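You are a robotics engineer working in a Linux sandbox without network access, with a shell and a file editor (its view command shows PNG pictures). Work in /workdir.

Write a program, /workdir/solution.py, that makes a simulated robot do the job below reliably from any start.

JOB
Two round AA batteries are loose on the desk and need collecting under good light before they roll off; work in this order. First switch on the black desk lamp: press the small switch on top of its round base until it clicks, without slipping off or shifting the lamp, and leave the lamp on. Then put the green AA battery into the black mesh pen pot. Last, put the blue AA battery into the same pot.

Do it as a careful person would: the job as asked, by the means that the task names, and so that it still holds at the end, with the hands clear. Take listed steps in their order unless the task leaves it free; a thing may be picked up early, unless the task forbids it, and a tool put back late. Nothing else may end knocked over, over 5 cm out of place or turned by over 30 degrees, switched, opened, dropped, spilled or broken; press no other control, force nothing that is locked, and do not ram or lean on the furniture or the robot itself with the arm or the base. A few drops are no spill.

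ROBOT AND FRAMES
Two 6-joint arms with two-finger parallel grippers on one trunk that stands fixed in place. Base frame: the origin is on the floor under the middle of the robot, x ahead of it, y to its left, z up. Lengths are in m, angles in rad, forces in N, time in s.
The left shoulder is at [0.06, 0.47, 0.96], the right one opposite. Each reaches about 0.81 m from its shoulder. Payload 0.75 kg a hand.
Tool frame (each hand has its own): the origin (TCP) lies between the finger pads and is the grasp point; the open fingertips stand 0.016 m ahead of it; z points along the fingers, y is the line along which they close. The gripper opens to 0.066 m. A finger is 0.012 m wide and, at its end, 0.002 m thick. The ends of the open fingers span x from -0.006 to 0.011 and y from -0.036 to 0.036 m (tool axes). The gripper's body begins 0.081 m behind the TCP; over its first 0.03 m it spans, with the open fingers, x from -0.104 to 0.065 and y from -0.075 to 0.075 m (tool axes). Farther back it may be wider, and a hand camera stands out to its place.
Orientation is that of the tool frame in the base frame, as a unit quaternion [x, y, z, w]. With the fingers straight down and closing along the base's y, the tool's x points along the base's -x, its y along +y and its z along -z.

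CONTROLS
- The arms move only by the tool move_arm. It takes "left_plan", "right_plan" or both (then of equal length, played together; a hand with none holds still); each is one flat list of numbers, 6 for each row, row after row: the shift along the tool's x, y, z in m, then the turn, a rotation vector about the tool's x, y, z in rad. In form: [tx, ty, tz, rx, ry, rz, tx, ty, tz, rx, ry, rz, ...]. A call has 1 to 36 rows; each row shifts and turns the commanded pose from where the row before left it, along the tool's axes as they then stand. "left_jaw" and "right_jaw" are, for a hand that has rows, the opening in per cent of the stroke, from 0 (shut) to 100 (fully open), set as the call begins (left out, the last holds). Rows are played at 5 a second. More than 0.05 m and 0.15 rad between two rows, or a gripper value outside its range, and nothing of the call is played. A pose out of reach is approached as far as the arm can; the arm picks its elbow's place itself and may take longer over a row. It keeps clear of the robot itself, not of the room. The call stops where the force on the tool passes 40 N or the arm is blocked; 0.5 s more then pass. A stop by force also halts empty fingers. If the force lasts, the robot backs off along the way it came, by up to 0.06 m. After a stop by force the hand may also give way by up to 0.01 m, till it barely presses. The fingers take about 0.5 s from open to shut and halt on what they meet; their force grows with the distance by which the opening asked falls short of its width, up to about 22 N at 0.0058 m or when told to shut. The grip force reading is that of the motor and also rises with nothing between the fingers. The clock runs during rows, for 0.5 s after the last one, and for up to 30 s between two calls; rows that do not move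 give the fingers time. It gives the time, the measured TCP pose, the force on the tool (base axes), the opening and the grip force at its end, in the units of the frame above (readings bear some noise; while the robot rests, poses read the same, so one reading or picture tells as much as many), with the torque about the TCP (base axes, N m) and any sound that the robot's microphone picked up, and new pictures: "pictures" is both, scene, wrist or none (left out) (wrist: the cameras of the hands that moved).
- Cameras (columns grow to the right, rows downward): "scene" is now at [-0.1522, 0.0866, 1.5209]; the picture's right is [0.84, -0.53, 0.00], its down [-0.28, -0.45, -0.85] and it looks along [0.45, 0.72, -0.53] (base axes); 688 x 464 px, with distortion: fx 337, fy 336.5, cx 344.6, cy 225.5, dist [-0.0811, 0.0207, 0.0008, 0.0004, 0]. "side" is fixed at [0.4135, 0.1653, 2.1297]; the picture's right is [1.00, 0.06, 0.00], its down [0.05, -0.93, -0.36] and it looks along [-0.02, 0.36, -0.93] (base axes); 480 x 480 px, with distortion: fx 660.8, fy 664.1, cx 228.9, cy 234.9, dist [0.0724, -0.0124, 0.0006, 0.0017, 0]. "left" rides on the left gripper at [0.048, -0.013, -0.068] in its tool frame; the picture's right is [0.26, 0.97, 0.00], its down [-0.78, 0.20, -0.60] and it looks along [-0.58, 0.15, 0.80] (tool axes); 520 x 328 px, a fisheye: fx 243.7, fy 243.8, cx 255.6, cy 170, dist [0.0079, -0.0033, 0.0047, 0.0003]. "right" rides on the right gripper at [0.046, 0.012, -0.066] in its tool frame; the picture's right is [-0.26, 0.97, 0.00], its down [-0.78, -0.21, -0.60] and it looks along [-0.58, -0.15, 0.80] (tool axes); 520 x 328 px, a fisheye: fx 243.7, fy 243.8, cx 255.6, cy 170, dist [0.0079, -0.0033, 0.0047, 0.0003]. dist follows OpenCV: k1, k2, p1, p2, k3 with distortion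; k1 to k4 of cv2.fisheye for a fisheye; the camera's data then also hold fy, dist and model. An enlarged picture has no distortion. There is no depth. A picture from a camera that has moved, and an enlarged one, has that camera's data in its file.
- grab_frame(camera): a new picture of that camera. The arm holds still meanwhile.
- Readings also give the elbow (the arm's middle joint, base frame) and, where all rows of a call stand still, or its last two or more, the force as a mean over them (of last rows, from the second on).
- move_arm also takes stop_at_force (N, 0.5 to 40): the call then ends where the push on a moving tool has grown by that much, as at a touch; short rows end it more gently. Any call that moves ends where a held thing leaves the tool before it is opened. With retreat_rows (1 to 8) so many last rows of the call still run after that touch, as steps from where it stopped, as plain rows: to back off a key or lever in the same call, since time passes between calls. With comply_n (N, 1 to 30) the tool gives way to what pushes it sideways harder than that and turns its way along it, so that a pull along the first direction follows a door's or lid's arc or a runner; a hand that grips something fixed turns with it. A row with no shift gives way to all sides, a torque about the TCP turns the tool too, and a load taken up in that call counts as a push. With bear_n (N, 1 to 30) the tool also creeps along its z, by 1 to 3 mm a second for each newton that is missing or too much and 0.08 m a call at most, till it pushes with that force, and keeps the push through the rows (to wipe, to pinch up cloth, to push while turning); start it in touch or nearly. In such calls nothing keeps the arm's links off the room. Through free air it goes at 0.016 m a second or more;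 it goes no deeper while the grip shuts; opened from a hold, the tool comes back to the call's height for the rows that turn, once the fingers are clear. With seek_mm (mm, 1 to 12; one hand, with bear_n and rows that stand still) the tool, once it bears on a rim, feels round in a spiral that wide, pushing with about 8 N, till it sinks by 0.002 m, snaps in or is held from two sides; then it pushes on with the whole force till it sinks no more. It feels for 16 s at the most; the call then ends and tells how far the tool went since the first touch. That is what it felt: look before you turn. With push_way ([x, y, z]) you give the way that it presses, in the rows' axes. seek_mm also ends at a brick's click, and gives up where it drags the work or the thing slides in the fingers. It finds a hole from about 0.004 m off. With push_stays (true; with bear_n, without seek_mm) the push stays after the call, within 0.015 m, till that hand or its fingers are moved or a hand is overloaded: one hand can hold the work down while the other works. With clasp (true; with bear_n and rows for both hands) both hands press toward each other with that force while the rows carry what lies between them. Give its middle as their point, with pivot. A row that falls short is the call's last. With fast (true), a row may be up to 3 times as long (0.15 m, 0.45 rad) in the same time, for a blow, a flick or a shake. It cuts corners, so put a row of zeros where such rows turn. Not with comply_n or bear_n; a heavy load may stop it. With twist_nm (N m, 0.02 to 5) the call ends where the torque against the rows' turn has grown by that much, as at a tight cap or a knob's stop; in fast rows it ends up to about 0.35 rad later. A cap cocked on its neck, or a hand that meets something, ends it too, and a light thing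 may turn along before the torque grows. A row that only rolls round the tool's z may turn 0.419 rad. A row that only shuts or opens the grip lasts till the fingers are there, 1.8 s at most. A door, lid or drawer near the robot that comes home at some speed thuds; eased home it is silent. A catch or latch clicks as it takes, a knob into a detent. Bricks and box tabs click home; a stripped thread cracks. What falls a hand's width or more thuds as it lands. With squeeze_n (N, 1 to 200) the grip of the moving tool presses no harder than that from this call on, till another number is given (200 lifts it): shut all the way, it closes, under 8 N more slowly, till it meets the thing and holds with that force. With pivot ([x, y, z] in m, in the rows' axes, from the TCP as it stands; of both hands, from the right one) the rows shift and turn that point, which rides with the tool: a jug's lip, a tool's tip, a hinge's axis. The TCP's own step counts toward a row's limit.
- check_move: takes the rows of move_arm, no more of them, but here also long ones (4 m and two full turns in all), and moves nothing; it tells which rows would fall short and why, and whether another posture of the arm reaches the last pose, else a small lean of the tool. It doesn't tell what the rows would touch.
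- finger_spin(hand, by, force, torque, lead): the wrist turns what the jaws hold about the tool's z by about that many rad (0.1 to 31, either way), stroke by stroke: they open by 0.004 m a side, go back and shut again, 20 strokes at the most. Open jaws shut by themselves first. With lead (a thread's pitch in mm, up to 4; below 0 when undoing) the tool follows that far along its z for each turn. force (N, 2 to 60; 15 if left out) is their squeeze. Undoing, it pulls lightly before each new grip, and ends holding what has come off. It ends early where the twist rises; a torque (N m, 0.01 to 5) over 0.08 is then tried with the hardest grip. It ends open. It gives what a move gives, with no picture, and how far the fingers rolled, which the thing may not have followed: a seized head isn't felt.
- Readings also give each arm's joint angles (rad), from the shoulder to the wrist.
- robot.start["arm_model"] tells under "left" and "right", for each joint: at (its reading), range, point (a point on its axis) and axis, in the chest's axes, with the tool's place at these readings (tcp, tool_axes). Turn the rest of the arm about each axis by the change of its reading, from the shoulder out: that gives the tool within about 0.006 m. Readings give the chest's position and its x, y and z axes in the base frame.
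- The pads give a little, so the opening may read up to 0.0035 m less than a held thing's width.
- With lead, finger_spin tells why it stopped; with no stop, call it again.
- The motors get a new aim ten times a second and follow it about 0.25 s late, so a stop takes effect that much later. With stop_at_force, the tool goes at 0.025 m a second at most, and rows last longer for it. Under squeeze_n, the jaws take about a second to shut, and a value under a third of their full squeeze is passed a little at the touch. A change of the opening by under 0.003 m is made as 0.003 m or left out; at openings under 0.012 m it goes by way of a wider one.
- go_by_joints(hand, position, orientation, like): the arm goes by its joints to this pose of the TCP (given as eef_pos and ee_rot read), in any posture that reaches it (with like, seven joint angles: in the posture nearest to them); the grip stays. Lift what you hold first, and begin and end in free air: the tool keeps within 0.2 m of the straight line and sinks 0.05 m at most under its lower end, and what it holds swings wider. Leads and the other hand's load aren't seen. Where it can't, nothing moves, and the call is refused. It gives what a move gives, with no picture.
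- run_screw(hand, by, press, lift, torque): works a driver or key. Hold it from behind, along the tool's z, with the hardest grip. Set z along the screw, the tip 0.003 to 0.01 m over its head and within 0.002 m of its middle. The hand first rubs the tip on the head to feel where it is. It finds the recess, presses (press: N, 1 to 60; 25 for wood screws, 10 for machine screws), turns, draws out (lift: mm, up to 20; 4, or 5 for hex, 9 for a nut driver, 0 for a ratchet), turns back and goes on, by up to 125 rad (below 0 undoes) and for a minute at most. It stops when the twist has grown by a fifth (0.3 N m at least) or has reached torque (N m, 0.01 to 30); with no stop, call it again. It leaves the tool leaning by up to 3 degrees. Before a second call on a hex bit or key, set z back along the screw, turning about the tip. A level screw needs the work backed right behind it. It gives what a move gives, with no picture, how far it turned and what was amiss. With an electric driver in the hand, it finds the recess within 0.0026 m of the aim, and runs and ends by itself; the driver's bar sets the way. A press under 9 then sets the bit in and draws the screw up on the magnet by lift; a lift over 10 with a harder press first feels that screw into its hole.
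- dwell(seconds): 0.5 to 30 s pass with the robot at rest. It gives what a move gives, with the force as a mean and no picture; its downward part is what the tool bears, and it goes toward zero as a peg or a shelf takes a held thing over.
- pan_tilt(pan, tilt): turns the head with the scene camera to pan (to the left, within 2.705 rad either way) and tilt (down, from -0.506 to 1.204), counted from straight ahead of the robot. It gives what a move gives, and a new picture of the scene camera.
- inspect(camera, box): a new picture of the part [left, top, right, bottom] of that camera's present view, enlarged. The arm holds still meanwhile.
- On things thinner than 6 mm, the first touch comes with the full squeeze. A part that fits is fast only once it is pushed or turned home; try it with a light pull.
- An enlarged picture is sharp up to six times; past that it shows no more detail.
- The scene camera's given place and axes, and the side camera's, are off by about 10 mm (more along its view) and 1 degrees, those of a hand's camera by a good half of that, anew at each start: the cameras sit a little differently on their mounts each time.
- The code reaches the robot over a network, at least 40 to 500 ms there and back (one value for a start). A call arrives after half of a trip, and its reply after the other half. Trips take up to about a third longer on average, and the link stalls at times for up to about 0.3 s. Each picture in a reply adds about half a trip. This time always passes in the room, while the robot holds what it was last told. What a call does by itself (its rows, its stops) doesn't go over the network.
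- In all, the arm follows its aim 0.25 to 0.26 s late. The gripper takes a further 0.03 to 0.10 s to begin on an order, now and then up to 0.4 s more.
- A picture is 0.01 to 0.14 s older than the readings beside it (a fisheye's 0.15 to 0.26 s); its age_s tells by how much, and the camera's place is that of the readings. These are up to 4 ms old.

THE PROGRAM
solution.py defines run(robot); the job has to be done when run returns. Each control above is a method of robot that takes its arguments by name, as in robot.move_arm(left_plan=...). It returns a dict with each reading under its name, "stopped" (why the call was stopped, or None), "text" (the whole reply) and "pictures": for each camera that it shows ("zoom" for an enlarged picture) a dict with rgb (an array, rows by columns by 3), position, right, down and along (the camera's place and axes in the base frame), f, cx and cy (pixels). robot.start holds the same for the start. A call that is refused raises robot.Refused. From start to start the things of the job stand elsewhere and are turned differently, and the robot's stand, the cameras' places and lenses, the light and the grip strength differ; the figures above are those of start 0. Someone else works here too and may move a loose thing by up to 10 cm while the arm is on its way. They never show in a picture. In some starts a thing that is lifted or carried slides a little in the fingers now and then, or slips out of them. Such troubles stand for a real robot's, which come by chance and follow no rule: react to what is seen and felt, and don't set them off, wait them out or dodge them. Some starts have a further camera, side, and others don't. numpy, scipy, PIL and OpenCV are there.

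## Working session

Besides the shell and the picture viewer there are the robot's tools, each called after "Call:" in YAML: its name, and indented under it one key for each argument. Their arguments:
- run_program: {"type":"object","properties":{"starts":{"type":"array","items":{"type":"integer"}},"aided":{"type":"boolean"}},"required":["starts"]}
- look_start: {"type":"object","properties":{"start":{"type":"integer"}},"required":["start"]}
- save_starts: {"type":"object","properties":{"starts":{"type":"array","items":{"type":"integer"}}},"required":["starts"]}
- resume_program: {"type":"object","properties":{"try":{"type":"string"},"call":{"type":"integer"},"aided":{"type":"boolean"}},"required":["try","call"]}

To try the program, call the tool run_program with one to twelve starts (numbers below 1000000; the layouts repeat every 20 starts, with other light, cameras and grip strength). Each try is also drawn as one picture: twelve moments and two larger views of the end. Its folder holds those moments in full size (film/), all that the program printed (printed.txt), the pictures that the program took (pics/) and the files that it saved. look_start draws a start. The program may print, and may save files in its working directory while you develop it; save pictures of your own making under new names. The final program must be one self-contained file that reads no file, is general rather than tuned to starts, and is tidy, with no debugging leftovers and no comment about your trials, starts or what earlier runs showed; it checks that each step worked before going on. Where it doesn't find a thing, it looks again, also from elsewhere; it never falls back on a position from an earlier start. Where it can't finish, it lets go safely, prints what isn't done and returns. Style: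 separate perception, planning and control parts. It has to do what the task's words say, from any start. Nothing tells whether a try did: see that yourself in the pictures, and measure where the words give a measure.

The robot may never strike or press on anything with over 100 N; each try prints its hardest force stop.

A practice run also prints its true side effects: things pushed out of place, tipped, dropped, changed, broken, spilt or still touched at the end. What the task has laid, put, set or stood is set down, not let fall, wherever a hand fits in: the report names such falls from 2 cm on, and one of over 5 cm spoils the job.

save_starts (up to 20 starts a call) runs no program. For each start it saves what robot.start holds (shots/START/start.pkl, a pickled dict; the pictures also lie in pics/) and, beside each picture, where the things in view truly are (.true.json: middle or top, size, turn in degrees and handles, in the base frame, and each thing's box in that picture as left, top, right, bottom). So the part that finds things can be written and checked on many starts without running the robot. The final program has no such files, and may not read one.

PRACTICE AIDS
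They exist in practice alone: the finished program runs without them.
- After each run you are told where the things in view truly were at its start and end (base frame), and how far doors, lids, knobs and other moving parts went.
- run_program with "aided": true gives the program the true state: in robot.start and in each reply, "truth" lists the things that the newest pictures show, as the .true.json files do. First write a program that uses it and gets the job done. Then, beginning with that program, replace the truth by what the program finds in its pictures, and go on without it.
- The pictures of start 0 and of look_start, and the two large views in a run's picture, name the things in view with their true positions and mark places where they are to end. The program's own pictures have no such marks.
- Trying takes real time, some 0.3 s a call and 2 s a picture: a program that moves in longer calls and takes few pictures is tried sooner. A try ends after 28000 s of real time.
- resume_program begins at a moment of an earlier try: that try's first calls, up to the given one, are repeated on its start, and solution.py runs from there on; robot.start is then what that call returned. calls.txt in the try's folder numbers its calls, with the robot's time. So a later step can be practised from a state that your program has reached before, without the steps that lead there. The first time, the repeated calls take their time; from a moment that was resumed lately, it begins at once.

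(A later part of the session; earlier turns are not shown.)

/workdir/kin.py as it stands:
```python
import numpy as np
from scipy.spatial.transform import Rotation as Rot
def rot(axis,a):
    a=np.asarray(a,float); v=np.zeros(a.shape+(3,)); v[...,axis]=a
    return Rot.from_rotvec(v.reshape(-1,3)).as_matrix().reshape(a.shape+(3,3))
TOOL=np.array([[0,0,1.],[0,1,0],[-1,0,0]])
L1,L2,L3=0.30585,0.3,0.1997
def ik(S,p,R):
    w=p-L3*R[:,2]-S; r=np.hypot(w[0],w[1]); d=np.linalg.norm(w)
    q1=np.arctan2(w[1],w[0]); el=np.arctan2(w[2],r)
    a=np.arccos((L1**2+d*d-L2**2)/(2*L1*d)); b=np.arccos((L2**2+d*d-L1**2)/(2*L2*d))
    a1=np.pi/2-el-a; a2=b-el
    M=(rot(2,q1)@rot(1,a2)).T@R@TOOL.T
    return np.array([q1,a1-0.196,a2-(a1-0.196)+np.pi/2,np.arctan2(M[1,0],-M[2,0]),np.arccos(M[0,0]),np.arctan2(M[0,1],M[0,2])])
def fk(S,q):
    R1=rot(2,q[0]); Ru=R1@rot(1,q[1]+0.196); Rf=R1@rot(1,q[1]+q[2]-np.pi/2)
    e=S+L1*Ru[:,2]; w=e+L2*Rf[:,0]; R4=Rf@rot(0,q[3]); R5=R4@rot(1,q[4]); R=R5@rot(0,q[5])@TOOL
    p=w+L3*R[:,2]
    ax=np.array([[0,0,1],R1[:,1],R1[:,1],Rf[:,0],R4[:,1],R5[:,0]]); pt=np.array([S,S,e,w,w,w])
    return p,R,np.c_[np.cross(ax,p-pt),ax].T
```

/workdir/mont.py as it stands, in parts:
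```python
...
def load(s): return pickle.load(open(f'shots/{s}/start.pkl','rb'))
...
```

View /workdir/t.png

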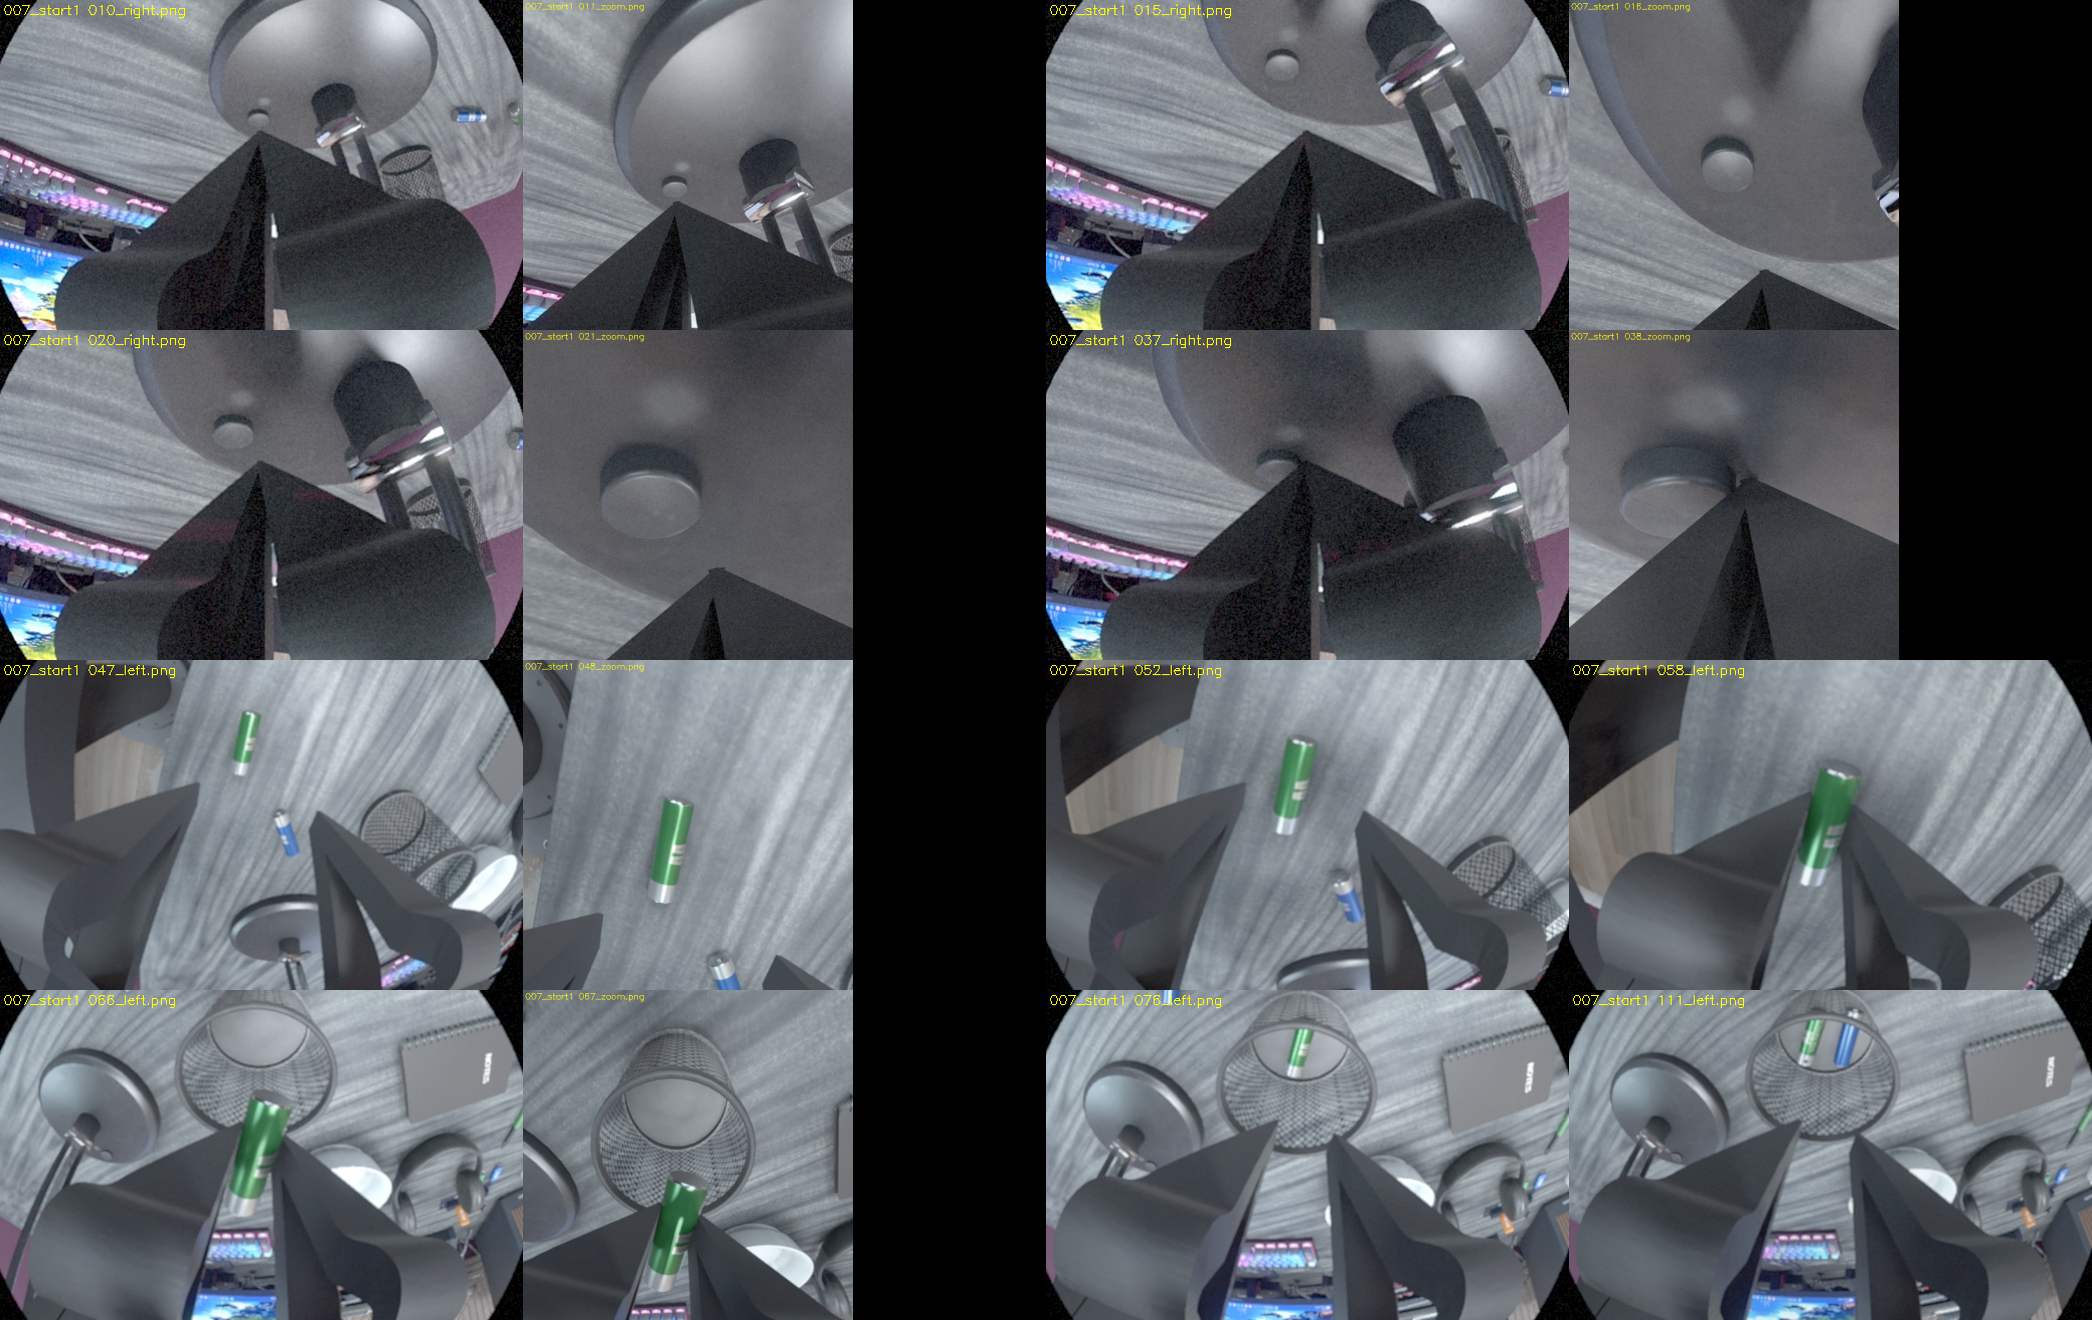

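```bash
cd /workdir; cut -c1-150 runs/008_start1/printed.txt | head -30; python3 - <<'E'
import pickle
L=pickle.load(open('runs/007_start1/log.pkl','rb'))
for e in L:
    if e[0]=='f': print({k:(v if k!='pictures' else {c:list(p) for c,p in v.items()}) for k,v in e[2].items()}); break
for e in L:
    if e[0]=='go' and 'heard' in e[-1]['text']: print({k:v for k,v in e[-1].items() if k!='pictures'}); break
E
```

```text
[0, 0, 0]       -2.3  -0.5   3.2 [-16.3 -0.5] |  -2.0  -0.5   3.3 [-13.1  0.7] |  -1.7  -0.4   3.3 [-11.7  1.2] |  -1.6  -0.7   3.3 [ -9.7  1.0]
[0, 0, -50]      2.4  -0.6   7.8 [  3.7  5.7] |   2.1  -0.7   6.7 [  4.7  6.4] |   1.9  -0.6   6.2 [  2.4  4.7] |   1.5  -0.5   5.5 [  0.8  4.4]
[0, 0, -5]       2.3  -0.6   7.3 [  5.7  5.3] |   2.1  -0.5   6.7 [  5.1  5.1] |   1.8  -0.6   6.2 [  2.4  4.6] |   1.6  -0.2   5.3 [  1.3  3.7]
[3, 0, 0]       -0.5  -0.5   3.8 [-21.2 -0.5] |  -0.2  -0.4   3.9 [-20.4 -0.2] |   0.1  -0.4   4.0 [-18.0  0.0] |   0.6  -0.3   4.0 [-14.9  1.3]
[3, 0, 0]       -0.3  -0.2   4.0 [-20.9 -0.6] |  -0.1  -0.3   4.1 [-19.9  0.3] |   0.2  -0.3   4.3 [-17.7  0.8] |   0.6  -0.5   3.9 [-14.5  0.1]
[3, 0, 0]       -0.7  -0.3   3.2 [-20.8 -0.5] |  -0.5  -0.3   3.2 [-20.3 -0.8] |  -0.3  -0.4   3.4 [-17.3  0.1] |   0.2  -0.5   3.4 [-14.6  0.7]
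[0, 0, -5]       0.5  -0.4   6.7 [ -2.7  5.1] |   0.5  -0.4   6.4 [ -3.2  4.1] |   0.6  -0.3   6.1 [ -4.2  4.2] |   0.4  -0.3   5.6 [ -3.0  3.6]
[-3, 0, 0]       1.6  -0.1   2.5 [ 10.0  3.0] |   0.9  -0.2   1.6 [  9.8  3.4] |   0.7  -0.2   1.3 [  7.2  3.5] |   0.7  -0.3   0.7 [  4.0  2.5]
[-3, 0, 0]       0.3  -0.0  -4.0 [ 14.2  0.7] |   0.1  -0.1  -4.1 [ 12.5  0.1] |  -0.1  -0.1  -4.3 [ 10.1  0.7] |  -0.3  -0.2  -4.4 [  8.7 -0.2]
[-3, 0, 0]      -0.4  -0.4  -8.1 [ 18.7 -0.9] |  -0.6  -0.4  -8.1 [ 18.7 -0.7] |  -0.8  -0.5  -8.1 [ 14.9 -1.9] |  -0.9  -0.5  -8.0 [ 13.1 -1.4]
[0, 0, -5]       0.0  -0.8  -3.7 [ 15.2  0.1] |  -0.1  -0.7  -3.8 [ 13.6  0.4] |  -0.3  -0.8  -4.0 [ 12.2 -0.4] |  -0.6  -0.7  -4.1 [  9.3 -0.1]
[0, 3, 0]       -0.4  -1.8  -4.0 [  5.8 -0.7] |  -0.5  -1.7  -4.0 [  5.6 -0.9] |  -0.5  -1.6  -3.9 [  5.9 -0.5] |  -0.5  -1.3  -3.8 [  3.5  0.3]
[0, 3, 0]       -0.5  -1.8  -3.8 [  3.7 -1.2] |  -0.5  -1.6  -3.7 [  4.2 -0.8] |  -0.5  -1.5  -3.7 [  3.5 -0.8] |  -0.4  -1.3  -3.5 [  2.9 -1.1]
[0, -3, 0]      -0.4   1.5  -3.5 [  8.3 -0.6] |  -0.5   1.4  -3.6 [  8.3 -0.2] |  -0.6   1.3  -3.6 [  7.3  0.2] |  -0.7   1.1  -3.7 [  6.4 -0.2]
[0, -3, 0]      -0.5   1.6  -3.7 [ -2.3 -1.9] |  -0.5   1.5  -3.6 [ -1.3 -1.3] |  -0.4   1.3  -3.4 [ -0.2 -1.6] |  -0.2   1.2  -3.2 [  0.3 -2.4]
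[0, 0, 5]       -1.2   0.4  -8.0 [ -0.6 -3.6] |  -1.6   0.4  -7.8 [ -0.1 -3.3] |  -1.3   0.4  -7.3 [  1.0 -3.1] |  -1.2   0.3  -6.8 [  0.7 -3.1]
[0, 0, 5]       -2.4   0.1 -11.8 [ -1.2 -5.6] |  -2.4   0.1 -11.4 [ -0.9 -5.8] |  -2.3   0.0 -11.0 [  0.1 -5.1] |  -1.8  -0.2 -10.0 [  0.7 -4.8]
[0, 0, 5]       -3.9  -0.3 -14.9 [ -4.7 -7.4] |  -3.3  -0.2 -14.3 [ -3.1 -6.6] |  -3.0  -0.2 -13.7 [ -1.2 -6.9] |  -2.7  -0.5 -12.6 [  0.2 -5.7]
[0, 0, 5]       -4.1  -0.5 -17.4 [  3.8 -7.9] |  -3.9  -0.5 -16.9 [  4.9 -7.1] |  -3.8  -0.3 -16.3 [  4.0 -7.1] |  -3.3  -0.7 -15.3 [  4.3 -7.4]
[0, 0, 5]       -4.3  -0.6 -18.3 [  1.8 -8.5] |  -4.1  -0.5 -17.5 [  2.6 -7.5] |  -3.9  -0.5 -16.7 [  4.9 -7.9] |  -3.4  -0.8 -15.7 [  5.6 -6.6]
[0, 0, 50]      -3.8  -0.5 -18.6 [ -2.0 -8.3] |  -3.7  -0.4 -17.3 [ -0.7 -9.3] |  -3.0  -0.4 -16.2 [  0.2 -7.3] |  -2.8  -0.5 -15.2 [  2.7 -6.7]
[0, 0, -20]      0.3  -0.5  -1.1 [ 13.4  3.1] |   0.2  -0.5  -1.4 [ 13.3  2.9] |  -0.1  -0.7  -1.6 [ 11.3  3.5] |  -0.3  -0.8  -1.8 [  7.7  1.8]
[0, 0, -10]      0.4  -0.7   3.4 [  9.2  4.1] |   0.2  -0.8   2.9 [  7.6  4.8] |   0.1  -0.8   2.5 [  5.8  2.9] |  -0.2  -0.9   2.0 [  5.1  2.8]
[20, 0, -10]    -3.2  -0.9   3.9 [-22.3 -2.0] |  -2.0  -1.0   3.8 [-22.8 -1.9] |  -1.7  -1.0   4.0 [-20.7 -1.2] |  -1.4  -1.0   4.1 [-17.4 -0.5]
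[0, 0, -10]      0.1  -0.8   7.6 [ -1.8  4.9] |   0.2  -0.8   7.2 [ -1.2  4.7] |   0.2  -0.7   7.0 [ -2.4  3.1] |   0.0  -0.7   6.3 [ -3.1  3.4]
[-20, 0, -10]   -1.1  -0.9 -14.2 [ 24.3 -3.8] |  -1.8  -0.8 -14.0 [ 23.2 -3.1] |  -1.9  -0.8 -13.8 [ 22.1 -4.7] |  -1.9  -1.0 -13.5 [ 18.2 -4.0]
[0, 0, -10]     -0.2  -1.0  -5.9 [ 17.8  0.1] |  -0.4  -0.8  -6.0 [ 15.1 -0.5] |  -0.6  -0.7  -6.1 [ 12.9  0.2] |  -0.6  -0.6  -6.4 [ 12.1 -0.4]
{'stopped': None, 'text': 'taken', 'taken': '', 'truth': [{'name': 'desk lamp switch', 'centre': [0.517, -0.177, 0.782], 'handles': [[0.517, -0.177, 0.785]], 'moves': 'slides', 'axis': [0.0, 0.0, -1.0], 'now': -0.0, 'shut_open': [0.0, 0.002]}, {'name': 'rechargeable cell', 'centre': [0.32, 0.079, 0.767], 'size': [0.05, 0.014, 0.015], 'yaw': 99.0, 'tilt': 0, 'foot_top_z': [0.76, 0.774]}, {'name': 'pen pot', 'centre': [0.493, 0.063, 0.809], 'size': [0.08, 0.08, 0.098], 'yaw': -119.0, 'tilt': 0, 'foot_top_z': [0.76, 0.858]}, {'name': 'rechargeable cell', 'centre': [0.386, 0.014, 0.767], 'size': [0.05, 0.014, 0.015], 'yaw': -48.0, 'tilt': 0, 'foot_top_z': [0.76, 0.774]}, {'name': 'desk lamp', 'centre': [0.47, -0.249, 0.988], 'size': [0.17, 0.374, 0.456], 'yaw': 0.0, 'tilt': 0, 'foot_top_z': [0.76, 1.216]}, {'name': 'fn key', 'centre': [0.75, -0.342, 0.784], 'handles': [[0.75, -0.342, 0.79]], 'moves': 'slides', 'axis': [0.0, 0.0, -1.0], 'now': -0.0, 'shut_open': [0.0, 0.004]}, {'name': 'menu key', 'centre': [0.757, -0.324, 0.784], 'handles': [[0.757, -0.324, 0.79]], 'moves': 'slides', 'axis': [0.0, 0.0, -1.0], 'now': -0.0, 'shut_open': [0.0, 0.004]}, {'name': 'right control key', 'centre': [0.743, -0.36, 0.784], 'handles': [[0.743, -0.36, 0.79]], 'moves': 'slides', 'axis': [0.0, 0.0, -1.0], 'now': -0.0, 'shut_open': [0.0, 0.004]}, {'name': 'left key',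 'centre': [0.735, -0.382, 0.784], 'handles': [[0.734, -0.382, 0.79]], 'moves': 'slides', 'axis': [0.0, 0.0, -1.0], 'now': -0.0, 'shut_open': [0.0, 0.004]}, {'name': 'down key', 'centre': [0.728, -0.4, 0.784], 'handles': [[0.727, -0.4, 0.79]], 'moves': 'slides', 'axis': [0.0, 0.0, -1.0], 'now': -0.0, 'shut_open': [0.0, 0.004]}, {'name': 'space key', 'centre': [0.777, -0.274, 0.784], 'handles': [[0.777, -0.273, 0.79]], 'moves': 'slides', 'axis': [0.0, 0.0, -1.0], 'now': -0.0, 'shut_open': [0.0, 0.004]}, {'name': 'right key', 'centre': [0.721, -0.417, 0.784], 'handles': [[0.72, -0.417, 0.79]], 'moves': 'slides', 'axis': [0.0, 0.0, -1.0], 'now': -0.0, 'shut_open': [0.0, 0.004]}, {'name': 'slash key', 'centre': [0.766, -0.354, 0.784], 'handles': [[0.766, -0.353, 0.79]], 'moves': 'slides', 'axis': [0.0, 0.0, -1.0], 'now': -0.0, 'shut_open': [0.0, 0.004]}, {'name': 'dot key', 'centre': [0.773, -0.336, 0.784], 'handles': [[0.773, -0.336, 0.79]], 'moves': 'slides', 'axis': [0.0, 0.0, -1.0], 'now': -0.0, 'shut_open': [0.0, 0.004]}, {'name': 'comma key', 'centre': [0.78, -0.318, 0.784], 'handles': [[0.78, -0.318, 0.79]], 'moves': 'slides', 'axis': [0.0, 0.0, -1.0], 'now': -0.0, 'shut_open': [0.0, 0.004]}, {'name': 'right shift key', 'centre': [0.757, -0.378, 0.784], 'handles': [[0.756, -0.378, 0.79]], 'moves': 'slides', 'axis': [0.0, 0.0, -1.0], 'now': -0.0, 'shut_open': [0.0, 0.004]}], 'pictures': {'right': ['position', 'right', 'down', 'along', 'f', 'cx', 'cy', 'fy', 'dist', 'model', 'age_s', 'rgb']}}
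{'stopped': None, 'text': "clock: 83.8\nleft_eef_pos: [0.4926, 0.0634, 0.9078]\nleft_ee_rot: [0.364, 0.921, -0.053, 0.124]\nleft_force: [10.7, -10.1, 1.8]\nleft_mean force: [7.28, -6.65, 0.95]\nleft_ft_torque: [0.3, 0.34, 0.02]\nleft_grip_width: 0.021\nleft_grasp_force: 0.1\nleft_joint angles: [0.752, 0.726, 0.0, 0.991, 0.007, 1.154, -0.003]\nleft_elbow: [0.2379, 0.3031, 1.1451]\nright_eef_pos: [0.2384, -0.4676, 1.0473]\nright_ee_rot: [-0.001, 1.0, 0.01, -0.003]\nright_force: [0.5, 0.3, 0.3]\nright_mean force: [-0.1, -0.18, 0.13]\nright_ft_torque: [0.03, 0.03, 0.01]\nright_grip_width: 0.0\nright_grasp_force: 25.0\nright_joint angles: [-0.009, -0.6, 0.0, 2.152, 0.019, 1.597, -0.01]\nright_elbow: [-0.0598, -0.4691, 1.2409]\nleft joints allow a turn about the tool's z of: [2.967, -2.967]\nchest position: [-0.0002, 0.0001, 0.9601]\nchest axes: [[1.0, 0.0, 0.0], [0.0, 1.0, 0.0], [0.0, 0.0, 1.0]]\nhead pan, tilt: [-0.099, 0.801]\nheard: thud", 'clock': 83.8, 'left_eef_pos': [0.4926, 0.0634, 0.9078], 'left_ee_rot': [0.364, 0.921, -0.053, 0.124], 'left_force': [10.7, -10.1, 1.8], 'left_mean force': [7.28, -6.65, 0.95], 'left_ft_torque': [0.3, 0.34, 0.02], 'left_grip_width': 0.021, 'left_grasp_force': 0.1, 'left_joint angles': [0.752, 0.726, 0.0, 0.991, 0.007, 1.154, -0.003], 'left_elbow': [0.2379, 0.3031, 1.1451], 'right_eef_pos': [0.2384, -0.4676, 1.0473], 'right_ee_rot': [-0.001, 1.0, 0.01, -0.003], 'right_force': [0.5, 0.3, 0.3], 'right_mean force': [-0.1, -0.18, 0.13], 'right_ft_torque': [0.03, 0.03, 0.01], 'right_grip_width': 0.0, 'right_grasp_force': 25.0, 'right_joint angles': [-0.009, -0.6, 0.0, 2.152, 0.019, 1.597, -0.01], 'right_elbow': [-0.0598, -0.4691, 1.2409], "left joints allow a turn about the tool's z of": [2.967, -2.967], 'chest position': [-0.0002, 0.0001, 0.9601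], 'chest axes': [[1.0, 0.0, 0.0], [0.0, 1.0, 0.0], [0.0, 0.0, 1.0]], 'head pan, tilt': [-0.099, 0.801], 'heard': 'thud', 'truth': [{'name': 'desk lamp switch', 'centre': [0.517, -0.177, 0.782], 'handles': [[0.517, -0.177, 0.785]], 'moves': 'slides', 'axis': [0.0, 0.0, -1.0], 'now': -0.0, 'shut_open': [0.0, 0.002]}, {'name': 'rechargeable cell', 'centre': [0.49, 0.052, 0.771], 'size': [0.05, 0.014, 0.015], 'yaw': 133.0, 'tilt': 85, 'foot_top_z': [0.763, 0.779]}, {'name': 'pen pot', 'centre': [0.493, 0.063, 0.809], 'size': [0.08, 0.08, 0.098], 'yaw': -119.0, 'tilt': 0, 'foot_top_z': [0.76, 0.858]}, {'name': 'rechargeable cell', 'centre': [0.505, 0.077, 0.771], 'size': [0.05, 0.014, 0.015], 'yaw': -41.0, 'tilt': 179, 'foot_top_z': [0.764, 0.779]}, {'name': 'water bowl', 'centre': [0.71, 0.053, 0.786], 'size': [0.14, 0.136, 0.051], 'yaw': -90.0, 'tilt': 0, 'foot_top_z': [0.76, 0.811]}, {'name': 'notebook', 'centre': [0.61, 0.24, 0.766], 'size': [0.105, 0.148, 0.013], 'yaw': -2.0, 'tilt': 0, 'foot_top_z': [0.76, 0.773]}, {'name': 'desk lamp', 'centre': [0.47, -0.249, 0.988], 'size': [0.17, 0.374, 0.456], 'yaw': 0.0, 'tilt': 0, 'foot_top_z': [0.76, 1.216]}, {'name': 'sponge', 'centre': [0.6, 0.39, 0.776], 'corners': [[0.637, 0.351, 0.763], [0.622, 0.439, 0.763], [0.563, 0.429, 0.763], [0.578, 0.341, 0.777]], 'top_z': 0.792}, {'name': 'headphones', 'centre': [0.795, 0.205, 0.797], 'size': [0.165, 0.183, 0.073], 'yaw': 90.0, 'tilt': 0, 'foot_top_z': [0.76, 0.833], 'handles': [[0.71, 0.205, 0.777]]}, {'name': 'import key', 'centre': [0.836, -0.125, 0.784], 'handles': [[0.836, -0.125, 0.79]], 'moves': 'slides', 'axis': [0.0, 0.0, -1.0], 'now': -0.0, 'shut_open': [0.0, 0.004]}, {'name': 'control key', 'centre': [0.827, -0.15, 0.784], 'handles': [[0.826, -0.149, 0.79]], 'moves': 'slides',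 'axis': [0.0, 0.0, -1.0], 'now': -0.0, 'shut_open': [0.0, 0.004]}, {'name': 'pen', 'centre': [0.74, 0.37, 0.765], 'size': [0.142, 0.012, 0.01], 'yaw': -20.0, 'tilt': 0, 'foot_top_z': [0.76, 0.77]}, {'name': 'sys key', 'centre': [0.818, -0.172, 0.784], 'handles': [[0.817, -0.172, 0.79]], 'moves': 'slides', 'axis': [0.0, 0.0, -1.0], 'now': -0.0, 'shut_open': [0.0, 0.004]}, {'name': 'alt key', 'centre': [0.809, -0.194, 0.784], 'handles': [[0.809, -0.194, 0.79]], 'moves': 'slides', 'axis': [0.0, 0.0, -1.0], 'now': -0.0, 'shut_open': [0.0, 0.004]}, {'name': 'save key', 'centre': [0.854, -0.132, 0.784], 'handles': [[0.853, -0.132, 0.79]], 'moves': 'slides', 'axis': [0.0, 0.0, -1.0], 'now': -0.0, 'shut_open': [0.0, 0.004]}, {'name': 'opt key', 'centre': [0.8, -0.216, 0.784], 'handles': [[0.8, -0.216, 0.79]], 'moves': 'slides', 'axis': [0.0, 0.0, -1.0], 'now': -0.0, 'shut_open': [0.0, 0.004]}]}
```

```bash
cd /workdir; cat > lag.py <<'E'
import pickle,sys,numpy as np
from kin import *
np.set_printoptions(precision=1,suppress=True,linewidth=200,formatter={'float':lambda v:f'{v:7.1f}'})
for run in sys.argv[1:]:
    L=pickle.load(open(f'runs/{run}/log.pkl','rb')); prev={}
    for e in L:
        if e[0]!='go': continue
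        _,h,p,R,r=e; S=np.array([0.06,0.47 if h=='left' else -0.47,0.96])
        qc=ik(S,p,R); qm=ik(S,np.array(r[h+'_eef_pos']),Rot.from_quat(r[h+'_ee_rot']).as_matrix())
        if h in prev: print(h[0],'moved',(qm-prev[h])*1000,' lag',(qc-qm)*1000)
        prev[h]=qm
E
python3 lag.py 008_start1 | head -32; echo;  python3 lag.py 007_start1 | awk 'NR<12 || NR>24' | head -50
```

```text
r moved [ -916.0  -532.2   344.4     7.7   164.2  -912.7]  lag [    7.7    -5.3    -3.2   -10.1    12.4     6.5]
l moved [    1.9     2.4    -2.5    -2.2    -0.9     3.3]  lag [   -0.4    13.1   -12.2     3.8     1.1     3.8]
l moved [   -0.8    61.6    48.6     1.4  -118.2     5.3]  lag [    0.4     8.4    11.6     2.4   -10.0    -1.5]
l moved [   -0.2     5.7     9.3     1.0   -16.8    -0.6]  lag [    0.6     9.6     7.6     1.4    -5.4    -0.9]
l moved [    0.5     9.6    -5.5    -1.0     2.3     0.9]  lag [    0.1    10.4    -6.1     2.4     1.2    -1.8]
l moved [   -0.2    11.3   -21.6     2.0    11.2    -1.1]  lag [    0.3     9.8    -4.2     0.3    -0.9    -0.8]
l moved [   -0.1    10.5   -16.6     0.0     6.1    -0.1]  lag [    0.4    10.0    -7.6     0.3     2.2    -0.7]
l moved [    0.4     5.6    -4.9    -2.0    -1.5     1.2]  lag [    0.0    11.2     2.5     2.4    -8.2    -1.9]
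l moved [    0.6     1.9    11.1    -0.0    -8.5     0.7]  lag [   -0.6    -1.4    11.4     2.4    -8.9    -2.6]
l moved [    0.1    -0.0    22.7     0.1   -13.8     0.1]  lag [   -0.7   -11.8     8.2     2.3    -4.2    -2.6]
l moved [   -1.1     0.7    12.8     1.3    -1.9    -1.6]  lag [    0.4   -22.9    14.7     1.0   -11.2    -1.0]
l moved [   -0.3    -2.2     6.7    -1.2   -11.6     2.0]  lag [    0.7   -13.5    12.7     2.2   -11.5    -3.0]
l moved [    3.9    -1.1     3.2    -0.4    -2.0     4.1]  lag [    2.7   -12.4     9.5     1.9    -9.5    -0.9]
l moved [    5.8    -0.5     0.2    -0.6     0.3     6.0]  lag [    2.7   -11.8     9.2     1.8    -9.7    -0.8]
l moved [    0.2    -1.3     1.4     1.0    -2.0    -2.0]  lag [   -3.3   -10.6     7.9     1.5    -7.8    -4.9]
l moved [   -5.6    -0.2     1.1     0.4    -0.8    -2.2]  lag [   -3.5   -10.5     6.8     1.7    -7.0    -8.8]
l moved [   -1.5    -0.9    -1.1    -1.8     5.6    -0.8]  lag [   -2.0   -16.8     3.2     3.5    -0.7    -8.1]
l moved [   -0.3    -1.9    -1.2    -0.9     9.3     0.1]  lag [   -1.7   -21.9    -0.6     4.4     2.0    -8.2]
l moved [   -1.8    -2.4    -2.8     3.3    13.2    -3.3]  lag [    0.1   -26.2    -3.2     1.1     1.0    -4.9]
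l moved [    0.2    -1.8    -5.8    -1.9    11.2     1.0]  lag [   -0.1   -31.0    -3.1     3.0     2.1    -5.9]
l moved [   -0.5    -4.7    -6.2     1.1    13.5    -1.0]  lag [    0.4   -32.8    -2.9     1.9     1.0    -4.9]
l moved [    0.3   -57.3   -70.4     0.1   127.7    -0.0]  lag [    0.2   -28.2   -11.9     1.9     5.4    -4.9]
l moved [    0.0    -1.7    13.1    -0.5   -38.3     1.1]  lag [    0.2    -8.1    11.1     2.3   -10.9    -6.0]
l moved [   -0.7    -1.6    22.7     0.9   -31.8    -0.9]  lag [    0.9     4.1     4.3     1.5    -5.5    -5.1]
l moved [   -0.3    72.5   -98.2     0.0    25.7    -0.3]  lag [    1.2    18.9   -21.5     1.4     5.5    -4.7]
l moved [    0.6    17.6   -10.4    -1.1    -9.9     0.9]  lag [    0.6    12.3     3.2     2.5    -9.9    -5.6]
l moved [   -0.1   -12.0   131.9    -0.5   -82.3    -0.6]  lag [    0.7   -37.3    20.1     3.0   -14.9    -5.1]
l moved [    0.0    -6.5    19.3    -0.3   -30.7     0.2]  lag [    0.7   -16.9    11.2     3.3    -8.4    -5.3]

r moved [ -434.9  -166.3   761.5   356.4 -1070.6 -1509.7]  lag [   -2.5    10.6     6.5   -12.6    -6.4     8.6]
r moved [    3.1   513.4  -499.8    -1.9   -12.1    -0.1]  lag [   -2.3    13.9    -2.9    -8.2    -2.2     8.4]
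r moved [   -4.6    11.2    -2.7    12.3    -2.2   -14.9]  lag [   -1.6    12.4     3.5    -6.8   -11.5     5.4]
r moved [    0.2     1.1     0.1     3.3    -7.2    -1.8]  lag [   -2.8    12.9     6.7    -5.1    -8.5     1.1]
r moved [    0.1    -0.3     7.6     7.4    -6.6   -10.3]  lag [   -3.7    12.7     6.3    -6.3    -7.9     4.0]
r moved [   49.1   200.6  -286.0  -110.5    71.6   161.0]  lag [    1.5    17.9   -13.7    -9.7     2.7     6.9]
r moved [    0.8    16.3    -9.8    -1.6     2.0    -2.0]  lag [    0.7    14.2    -9.3    -4.7    -6.2     5.0]
r moved [    0.7    39.6     0.1    27.2   -44.2   -29.4]  lag [   -0.1    11.5     8.1    -1.8   -14.3     0.8]
r moved [    0.8     7.6     9.4    11.0   -20.4   -11.8]  lag [   -2.5    12.4     8.8     1.0   -11.4    -3.7]
r moved [   -2.0     2.2     4.0     7.9    -5.4   -12.3]  lag [   -2.6    11.7    10.3     0.0   -12.2    -0.5]
r moved [    0.3     4.5     4.1     6.4   -10.2    -6.9]  lag [   -2.9    13.5     6.9    -1.3    -8.7     0.9]
r moved [ -477.4  -402.9  -297.0  -342.0  1152.4   600.1]  lag [    5.5    -0.4   -17.6   -19.9     7.8    11.2]
l moved [ -675.5   879.4  -443.8     9.8  -447.2   730.9]  lag [   -5.1    12.7    -3.8     1.5    -6.4     2.9]
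l moved [   -4.1    12.6    -9.7    -1.2     0.9     0.7]  lag [   -4.7     9.2     4.6     2.7   -15.2    -1.4]
l moved [    0.2     1.5    -0.0    -0.0    -1.5     0.2]  lag [   -4.9     8.6     8.1     2.7   -18.0    -1.6]
l moved [   -1.8    -0.9     2.3     2.4    -9.1    -2.7]  lag [   -3.3     9.1     9.3     0.3   -12.1     0.9]
l moved [    0.6   106.6    65.9    -1.7  -175.0     1.6]  lag [   -0.1     9.8    13.0     1.9   -14.0     3.1]
l moved [    0.1     4.4    18.7    -0.0   -23.1     2.9]  lag [    0.3     9.7    11.6     2.0   -12.4     0.7]
l moved [    0.4     0.5     2.7    -0.7    -1.2     0.7]  lag [    0.4     9.6    11.6     2.6   -14.4     0.4]
l moved [   -0.2    72.9     1.9     1.6   -72.4     4.7]  lag [   -0.4    30.7     4.6     1.1   -30.9    -5.2]
l moved [    0.2    -1.3     2.7    -1.4     2.5    -1.8]  lag [   -0.6     3.7    -7.3     2.4     4.1    -3.4]
l moved [   -0.8     0.7    -1.0     4.2     3.3    -3.3]  lag [    0.2    -1.1    -6.7    -1.7     5.3    -0.1]
l moved [   -0.7  -215.6  -120.7    -1.1   361.0     0.1]  lag [    1.0   -12.9   -34.2    -0.6    19.9    -0.2]
l moved [  235.3   256.6  -440.0    -9.0   -96.1  -415.2]  lag [   -4.8    19.2   -25.4     8.4    -3.2   -14.7]
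l moved [    1.2    22.9   -35.5    -0.4     3.5    -4.4]  lag [   -7.9    18.6   -24.5     9.4     5.5   -12.3]
l moved [   -2.0     1.5    -1.6     3.7    -0.9    -5.6]  lag [   -8.7    14.3   -15.0     6.5     1.4    -9.8]
l moved [   -3.3     1.8     4.5    -0.9    -2.5    -1.1]  lag [   -7.6     7.8    -9.0     8.0    -1.9   -11.0]
l moved [   -0.9    34.9   109.5     1.2  -152.8    -1.7]  lag [    0.2    12.8     1.5     4.8    -8.8    -1.9]
l moved [    0.7     4.1    13.8    -0.3   -17.9     0.9]  lag [    0.9    16.0    -5.1     4.7    -5.6    -1.3]
l moved [    0.3     1.7     2.5    -1.0    -2.3     0.7]  lag [    1.4    18.3   -11.0     5.4    -3.7    -1.0]
l moved [    0.7     3.8    -0.9    -1.8     1.0     0.7]  lag [    1.5    18.0   -17.7     7.0    -0.8    -0.8]
l moved [    0.6    -0.3     3.0     0.5    -9.1    -1.4]  lag [    0.9    18.3   -20.7     6.5     8.4     0.6]
l moved [    2.4   -46.6  -121.7    -3.1   208.5     4.1]  lag [   -4.5   -14.0   -48.8    10.5    28.7    -6.9]
l moved [ -196.6    79.5  -100.8    11.1   240.0  -115.7]  lag [   -3.5    25.6   -32.8    -0.6    16.2    -3.6]
l moved [   -2.0    10.4    -5.1    -0.3    -0.9    -3.8]  lag [   -4.5    28.4   -40.7    -0.3    16.7    -2.7]
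l moved [   -2.3    12.4   -21.8     0.0     9.5    -2.3]  lag [   -3.4    24.8   -34.9    -0.3    14.5    -1.7]
l moved [   -1.4    53.7   127.9     2.5  -189.5    -2.2]  lag [    2.2    23.5   -20.7    -2.8     9.6     4.7]
l moved [    2.2     9.7     1.0    -1.1    -9.0     0.7]  lag [    0.9    24.0   -21.6    -1.7     8.2     5.0]
l moved [   -0.1     2.0     1.3     1.1    -5.0    -0.5]  lag [    0.6    25.4   -25.5    -2.8    12.4     4.9]
l moved [    1.1    52.9    15.9    -3.7   -70.8     5.9]  lag [   -1.0    37.5   -17.9     0.9    -5.2    -1.4]
l moved [    0.1     0.1    -0.5    -0.0     0.4     0.1]  lag [   -0.4    12.3   -24.3     0.9    26.4    -0.9]
l moved [   -0.6    -0.5    -1.6    -2.2     5.5     0.2]  lag [    0.1     9.5   -23.3     3.1    24.7    -1.1]
l moved [   -0.1  -129.8  -193.8     2.9   350.7    -1.2]  lag [   -0.5     5.1   -71.7     0.2    50.4    -0.6]
l moved [  194.5   -87.3   214.3    -6.0  -389.1   111.6]  lag [    0.7    -7.7   -35.6     6.2    27.5     0.2]
l moved [    2.1    -4.4   -23.3    -1.4    25.0     0.5]  lag [    0.9     4.0   -67.2     7.0    50.1     2.1]
l moved [    0.9     0.0   -31.6    -0.6    27.1     0.8]  lag [    0.8    12.5   -67.4     7.3    46.2     2.1]
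l moved [    0.4    -1.6     0.9     0.7    -1.1     0.2]  lag [    0.6    16.9   -64.0     6.6    40.3     2.2]
l moved [   -0.1     2.2    73.5    -0.2   -75.7     0.5]  lag [   -2.6     2.6   -33.3     7.7    23.9    -1.9]
l moved [   -0.9    -0.7   -17.0     0.7    15.7     1.4]  lag [   -2.0    11.0   -54.2     7.1    38.3    -3.5]
l moved [   -0.4    -0.1   -20.8     0.5    14.6    -0.7]  lag [   -1.3    17.8   -54.6     6.4    38.2    -2.5]
```

```bash
cd /workdir; cat > stiff.py <<'E'
import pickle,sys,numpy as np
from kin import *
np.set_printoptions(precision=3,suppress=True,linewidth=200)
T=[];Lg=[]
for run in ('005_start1','007_start1','008_start1'):
    for e in pickle.load(open(f'runs/{run}/log.pkl','rb')):
        if e[0]!='go': continue
        _,h,p,R,r=e; S=np.array([0.06,0.47 if h=='left' else -0.47,0.96])
        try:
            qc=ik(S,p,R); qm=ik(S,np.array(r[h+'_eef_pos']),Rot.from_quat(r[h+'_ee_rot']).as_matrix())
        except Exception: continue
        if not np.isfinite(qc).all() or qc[2]<0.9 or r['stopped']: continue
        J=fk(S,qm)[2]; T.append(-J.T@np.r_[r[h+'_force'],r[h+'_ft_torque']]); Lg.append(qc-qm)
T=np.array(T);Lg=np.array(Lg); print(len(T))
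for j in range(6):
    k=np.polyfit(Lg[:,j],T[:,j],1); print(j,k,np.corrcoef(Lg[:,j],T[:,j])[0,1].round(2),np.percentile(T[:,j],[5,50,95]))
E
python3 stiff.py; sed -n 1,200p shots/1/pics/000_left.json | head -c 700; python3 - <<'E'
import pickle
d=pickle.load(open('/workdir/shots/1/start.pkl','rb')); print({k:v for k,v in d.items() if k not in('pictures','text','truth')})
E
```

```text
112
0 [17.83 -0.02] 0.23 [-0.595 -0.052  0.522]
1 [92.554  0.287] 0.53 [-4.074  0.415  3.752]
2 [88.16   0.894] 0.44 [-5.905  1.969  5.039]
3 [ 4.689 -0.016] 0.21 [-0.202 -0.003  0.179]
4 [-8.546  0.087] -0.06 [-3.621  0.41   3.155]
5 [1.008 0.015] 0.16 [-0.046  0.01   0.077]
{"position": [0.2288, 0.0746, 1.1743], "right": [-0.2554, 0.9668, 0.0122], "down": [0.7792, 0.1983, 0.5946], "along": [0.5724, 0.1614, -0.804], "f": 243.7, "cx": 255.6, "cy": 170.0, "fy": 243.8, "dist": [0.0079, -0.0033, 0.0047, 0.0003], "model": "fisheye", "age_s": 0.191}{'stopped': None, 'clock': 0.0, 'left_eef_pos': [0.2768, 0.0877, 1.1064], 'left_ee_rot': [0.0, 1.0, 0.005, -0.002], 'left_force': [0.7, -0.3, 0.3], 'left_ft_torque': [0.07, -0.01, 0.01], 'left_grip_width': 0.066, 'left_grasp_force': 0.0, 'left_joint angles': [1.056, 0.326, 0.0, 0.97, 0.0, 1.855, 1.054], 'left_elbow': [0.1349, 0.337, 1.2251], 'right_eef_pos': [0.3647, -0.2041, 1.0447], 'right_ee_rot': [-0.001, 1.0, -0.002, -0.004], 'right_force': [1.4, -0.3, -0.2], 'right_ft_torque': [-0.03, -0.06, -0.01], 'right_grip_width': 0.066, 'right_grasp_force': 0.0, 'right_joint angles': [0.716, 0.159, 0.0, 1.421, 0.003, 1.573, 0.714], 'right_elbow': [0.1398, -0.4, 1.247], 'chest position': [0.0001, 0.0001, 0.9601], 'chest axes': [[1.0, -0.0002, 0.0], [0.0002, 1.0, 0.0], [0.0, 0.0, 1.0]], 'head pan, tilt': [-0.072, 0.96], 'arm_model': {'left': {'at': [1.05523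, 0.32725, 0.00017, 0.9697, -0.0007, 1.85616, 1.05383], 'range': [[-3.05433, 3.05433], [-1.81514, 1.22173], [0.0, 0.0], [0.03491, 3.10669], [-3.05433, 3.05433], [-1.8326, 2.19911], [-3.05433, 3.05433]], 'point': [[0.06, 0.47, -0.048], [0.06, 0.47, 0.0], [0.06, 0.47, 0.0], [0.1353, 0.3371, 0.2649], [0.2303, 0.1695, 0.319], [0.2777, 0.0858, 0.3461], [0.2772, 0.0869, 0.2414]], 'axis': [[0.0, 0.0, -1.0], [0.87, 0.493, 0.0], [0.0, 0.0, 0.0], [0.87, 0.493, 0.0], [-0.4746, 0.8376, -0.2705], [0.8699, 0.4932, 0.0007], [0.005, -0.0102, 0.9999]], 'slides': [False, False, False, False, False, False, False], 'tcp': [0.2768, 0.0878, 0.1464], 'tool_axes': [[-1.0, 0.0005, 0.0042], [0.0005, 0.9999, 0.0102], [-0.0042, 0.0102, -0.9999]]}, 'right': {'at': [0.71611, 0.15865, 0.0, 1.42, 0.00349, 1.57202, 0.71297], 'range': [[-3.05433, 3.05433], [-1.81514, 1.22173], [0.0, 0.0], [0.03491, 3.10669], [-3.05433, 3.05433], [-1.8326, 2.19911], [-3.05433, 3.05433]], 'point': [[0.06, -0.47, -0.0481], [0.06, -0.47, 0.0], [0.06, -0.47, 0.0], [0.1401, -0.4003, 0.2868], [0.291, -0.269, 0.2853], [0.3664, -0.2033, 0.2845], [0.3655, -0.2037, 0.1798]], 'axis': [[0.0, 0.0, 1.0], [-0.6565, 0.7543, 0.0], [0.0, 0.0, 0.0], [-0.6565, 0.7543, 0.0], [0.7543, 0.6565, -0.0078], [-0.6565, 0.7543, 0.0034], [-0.0091, -0.0033, -1.0]], 'slides': [False, False, False, False, False, False, False], 'tcp': [0.3647, -0.204, 0.0848], 'tool_axes': [[-1.0, -0.0023, 0.0083], [-0.0023, 1.0, -0.0033], [-0.0083, -0.0033, -1.0]]}}}
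```

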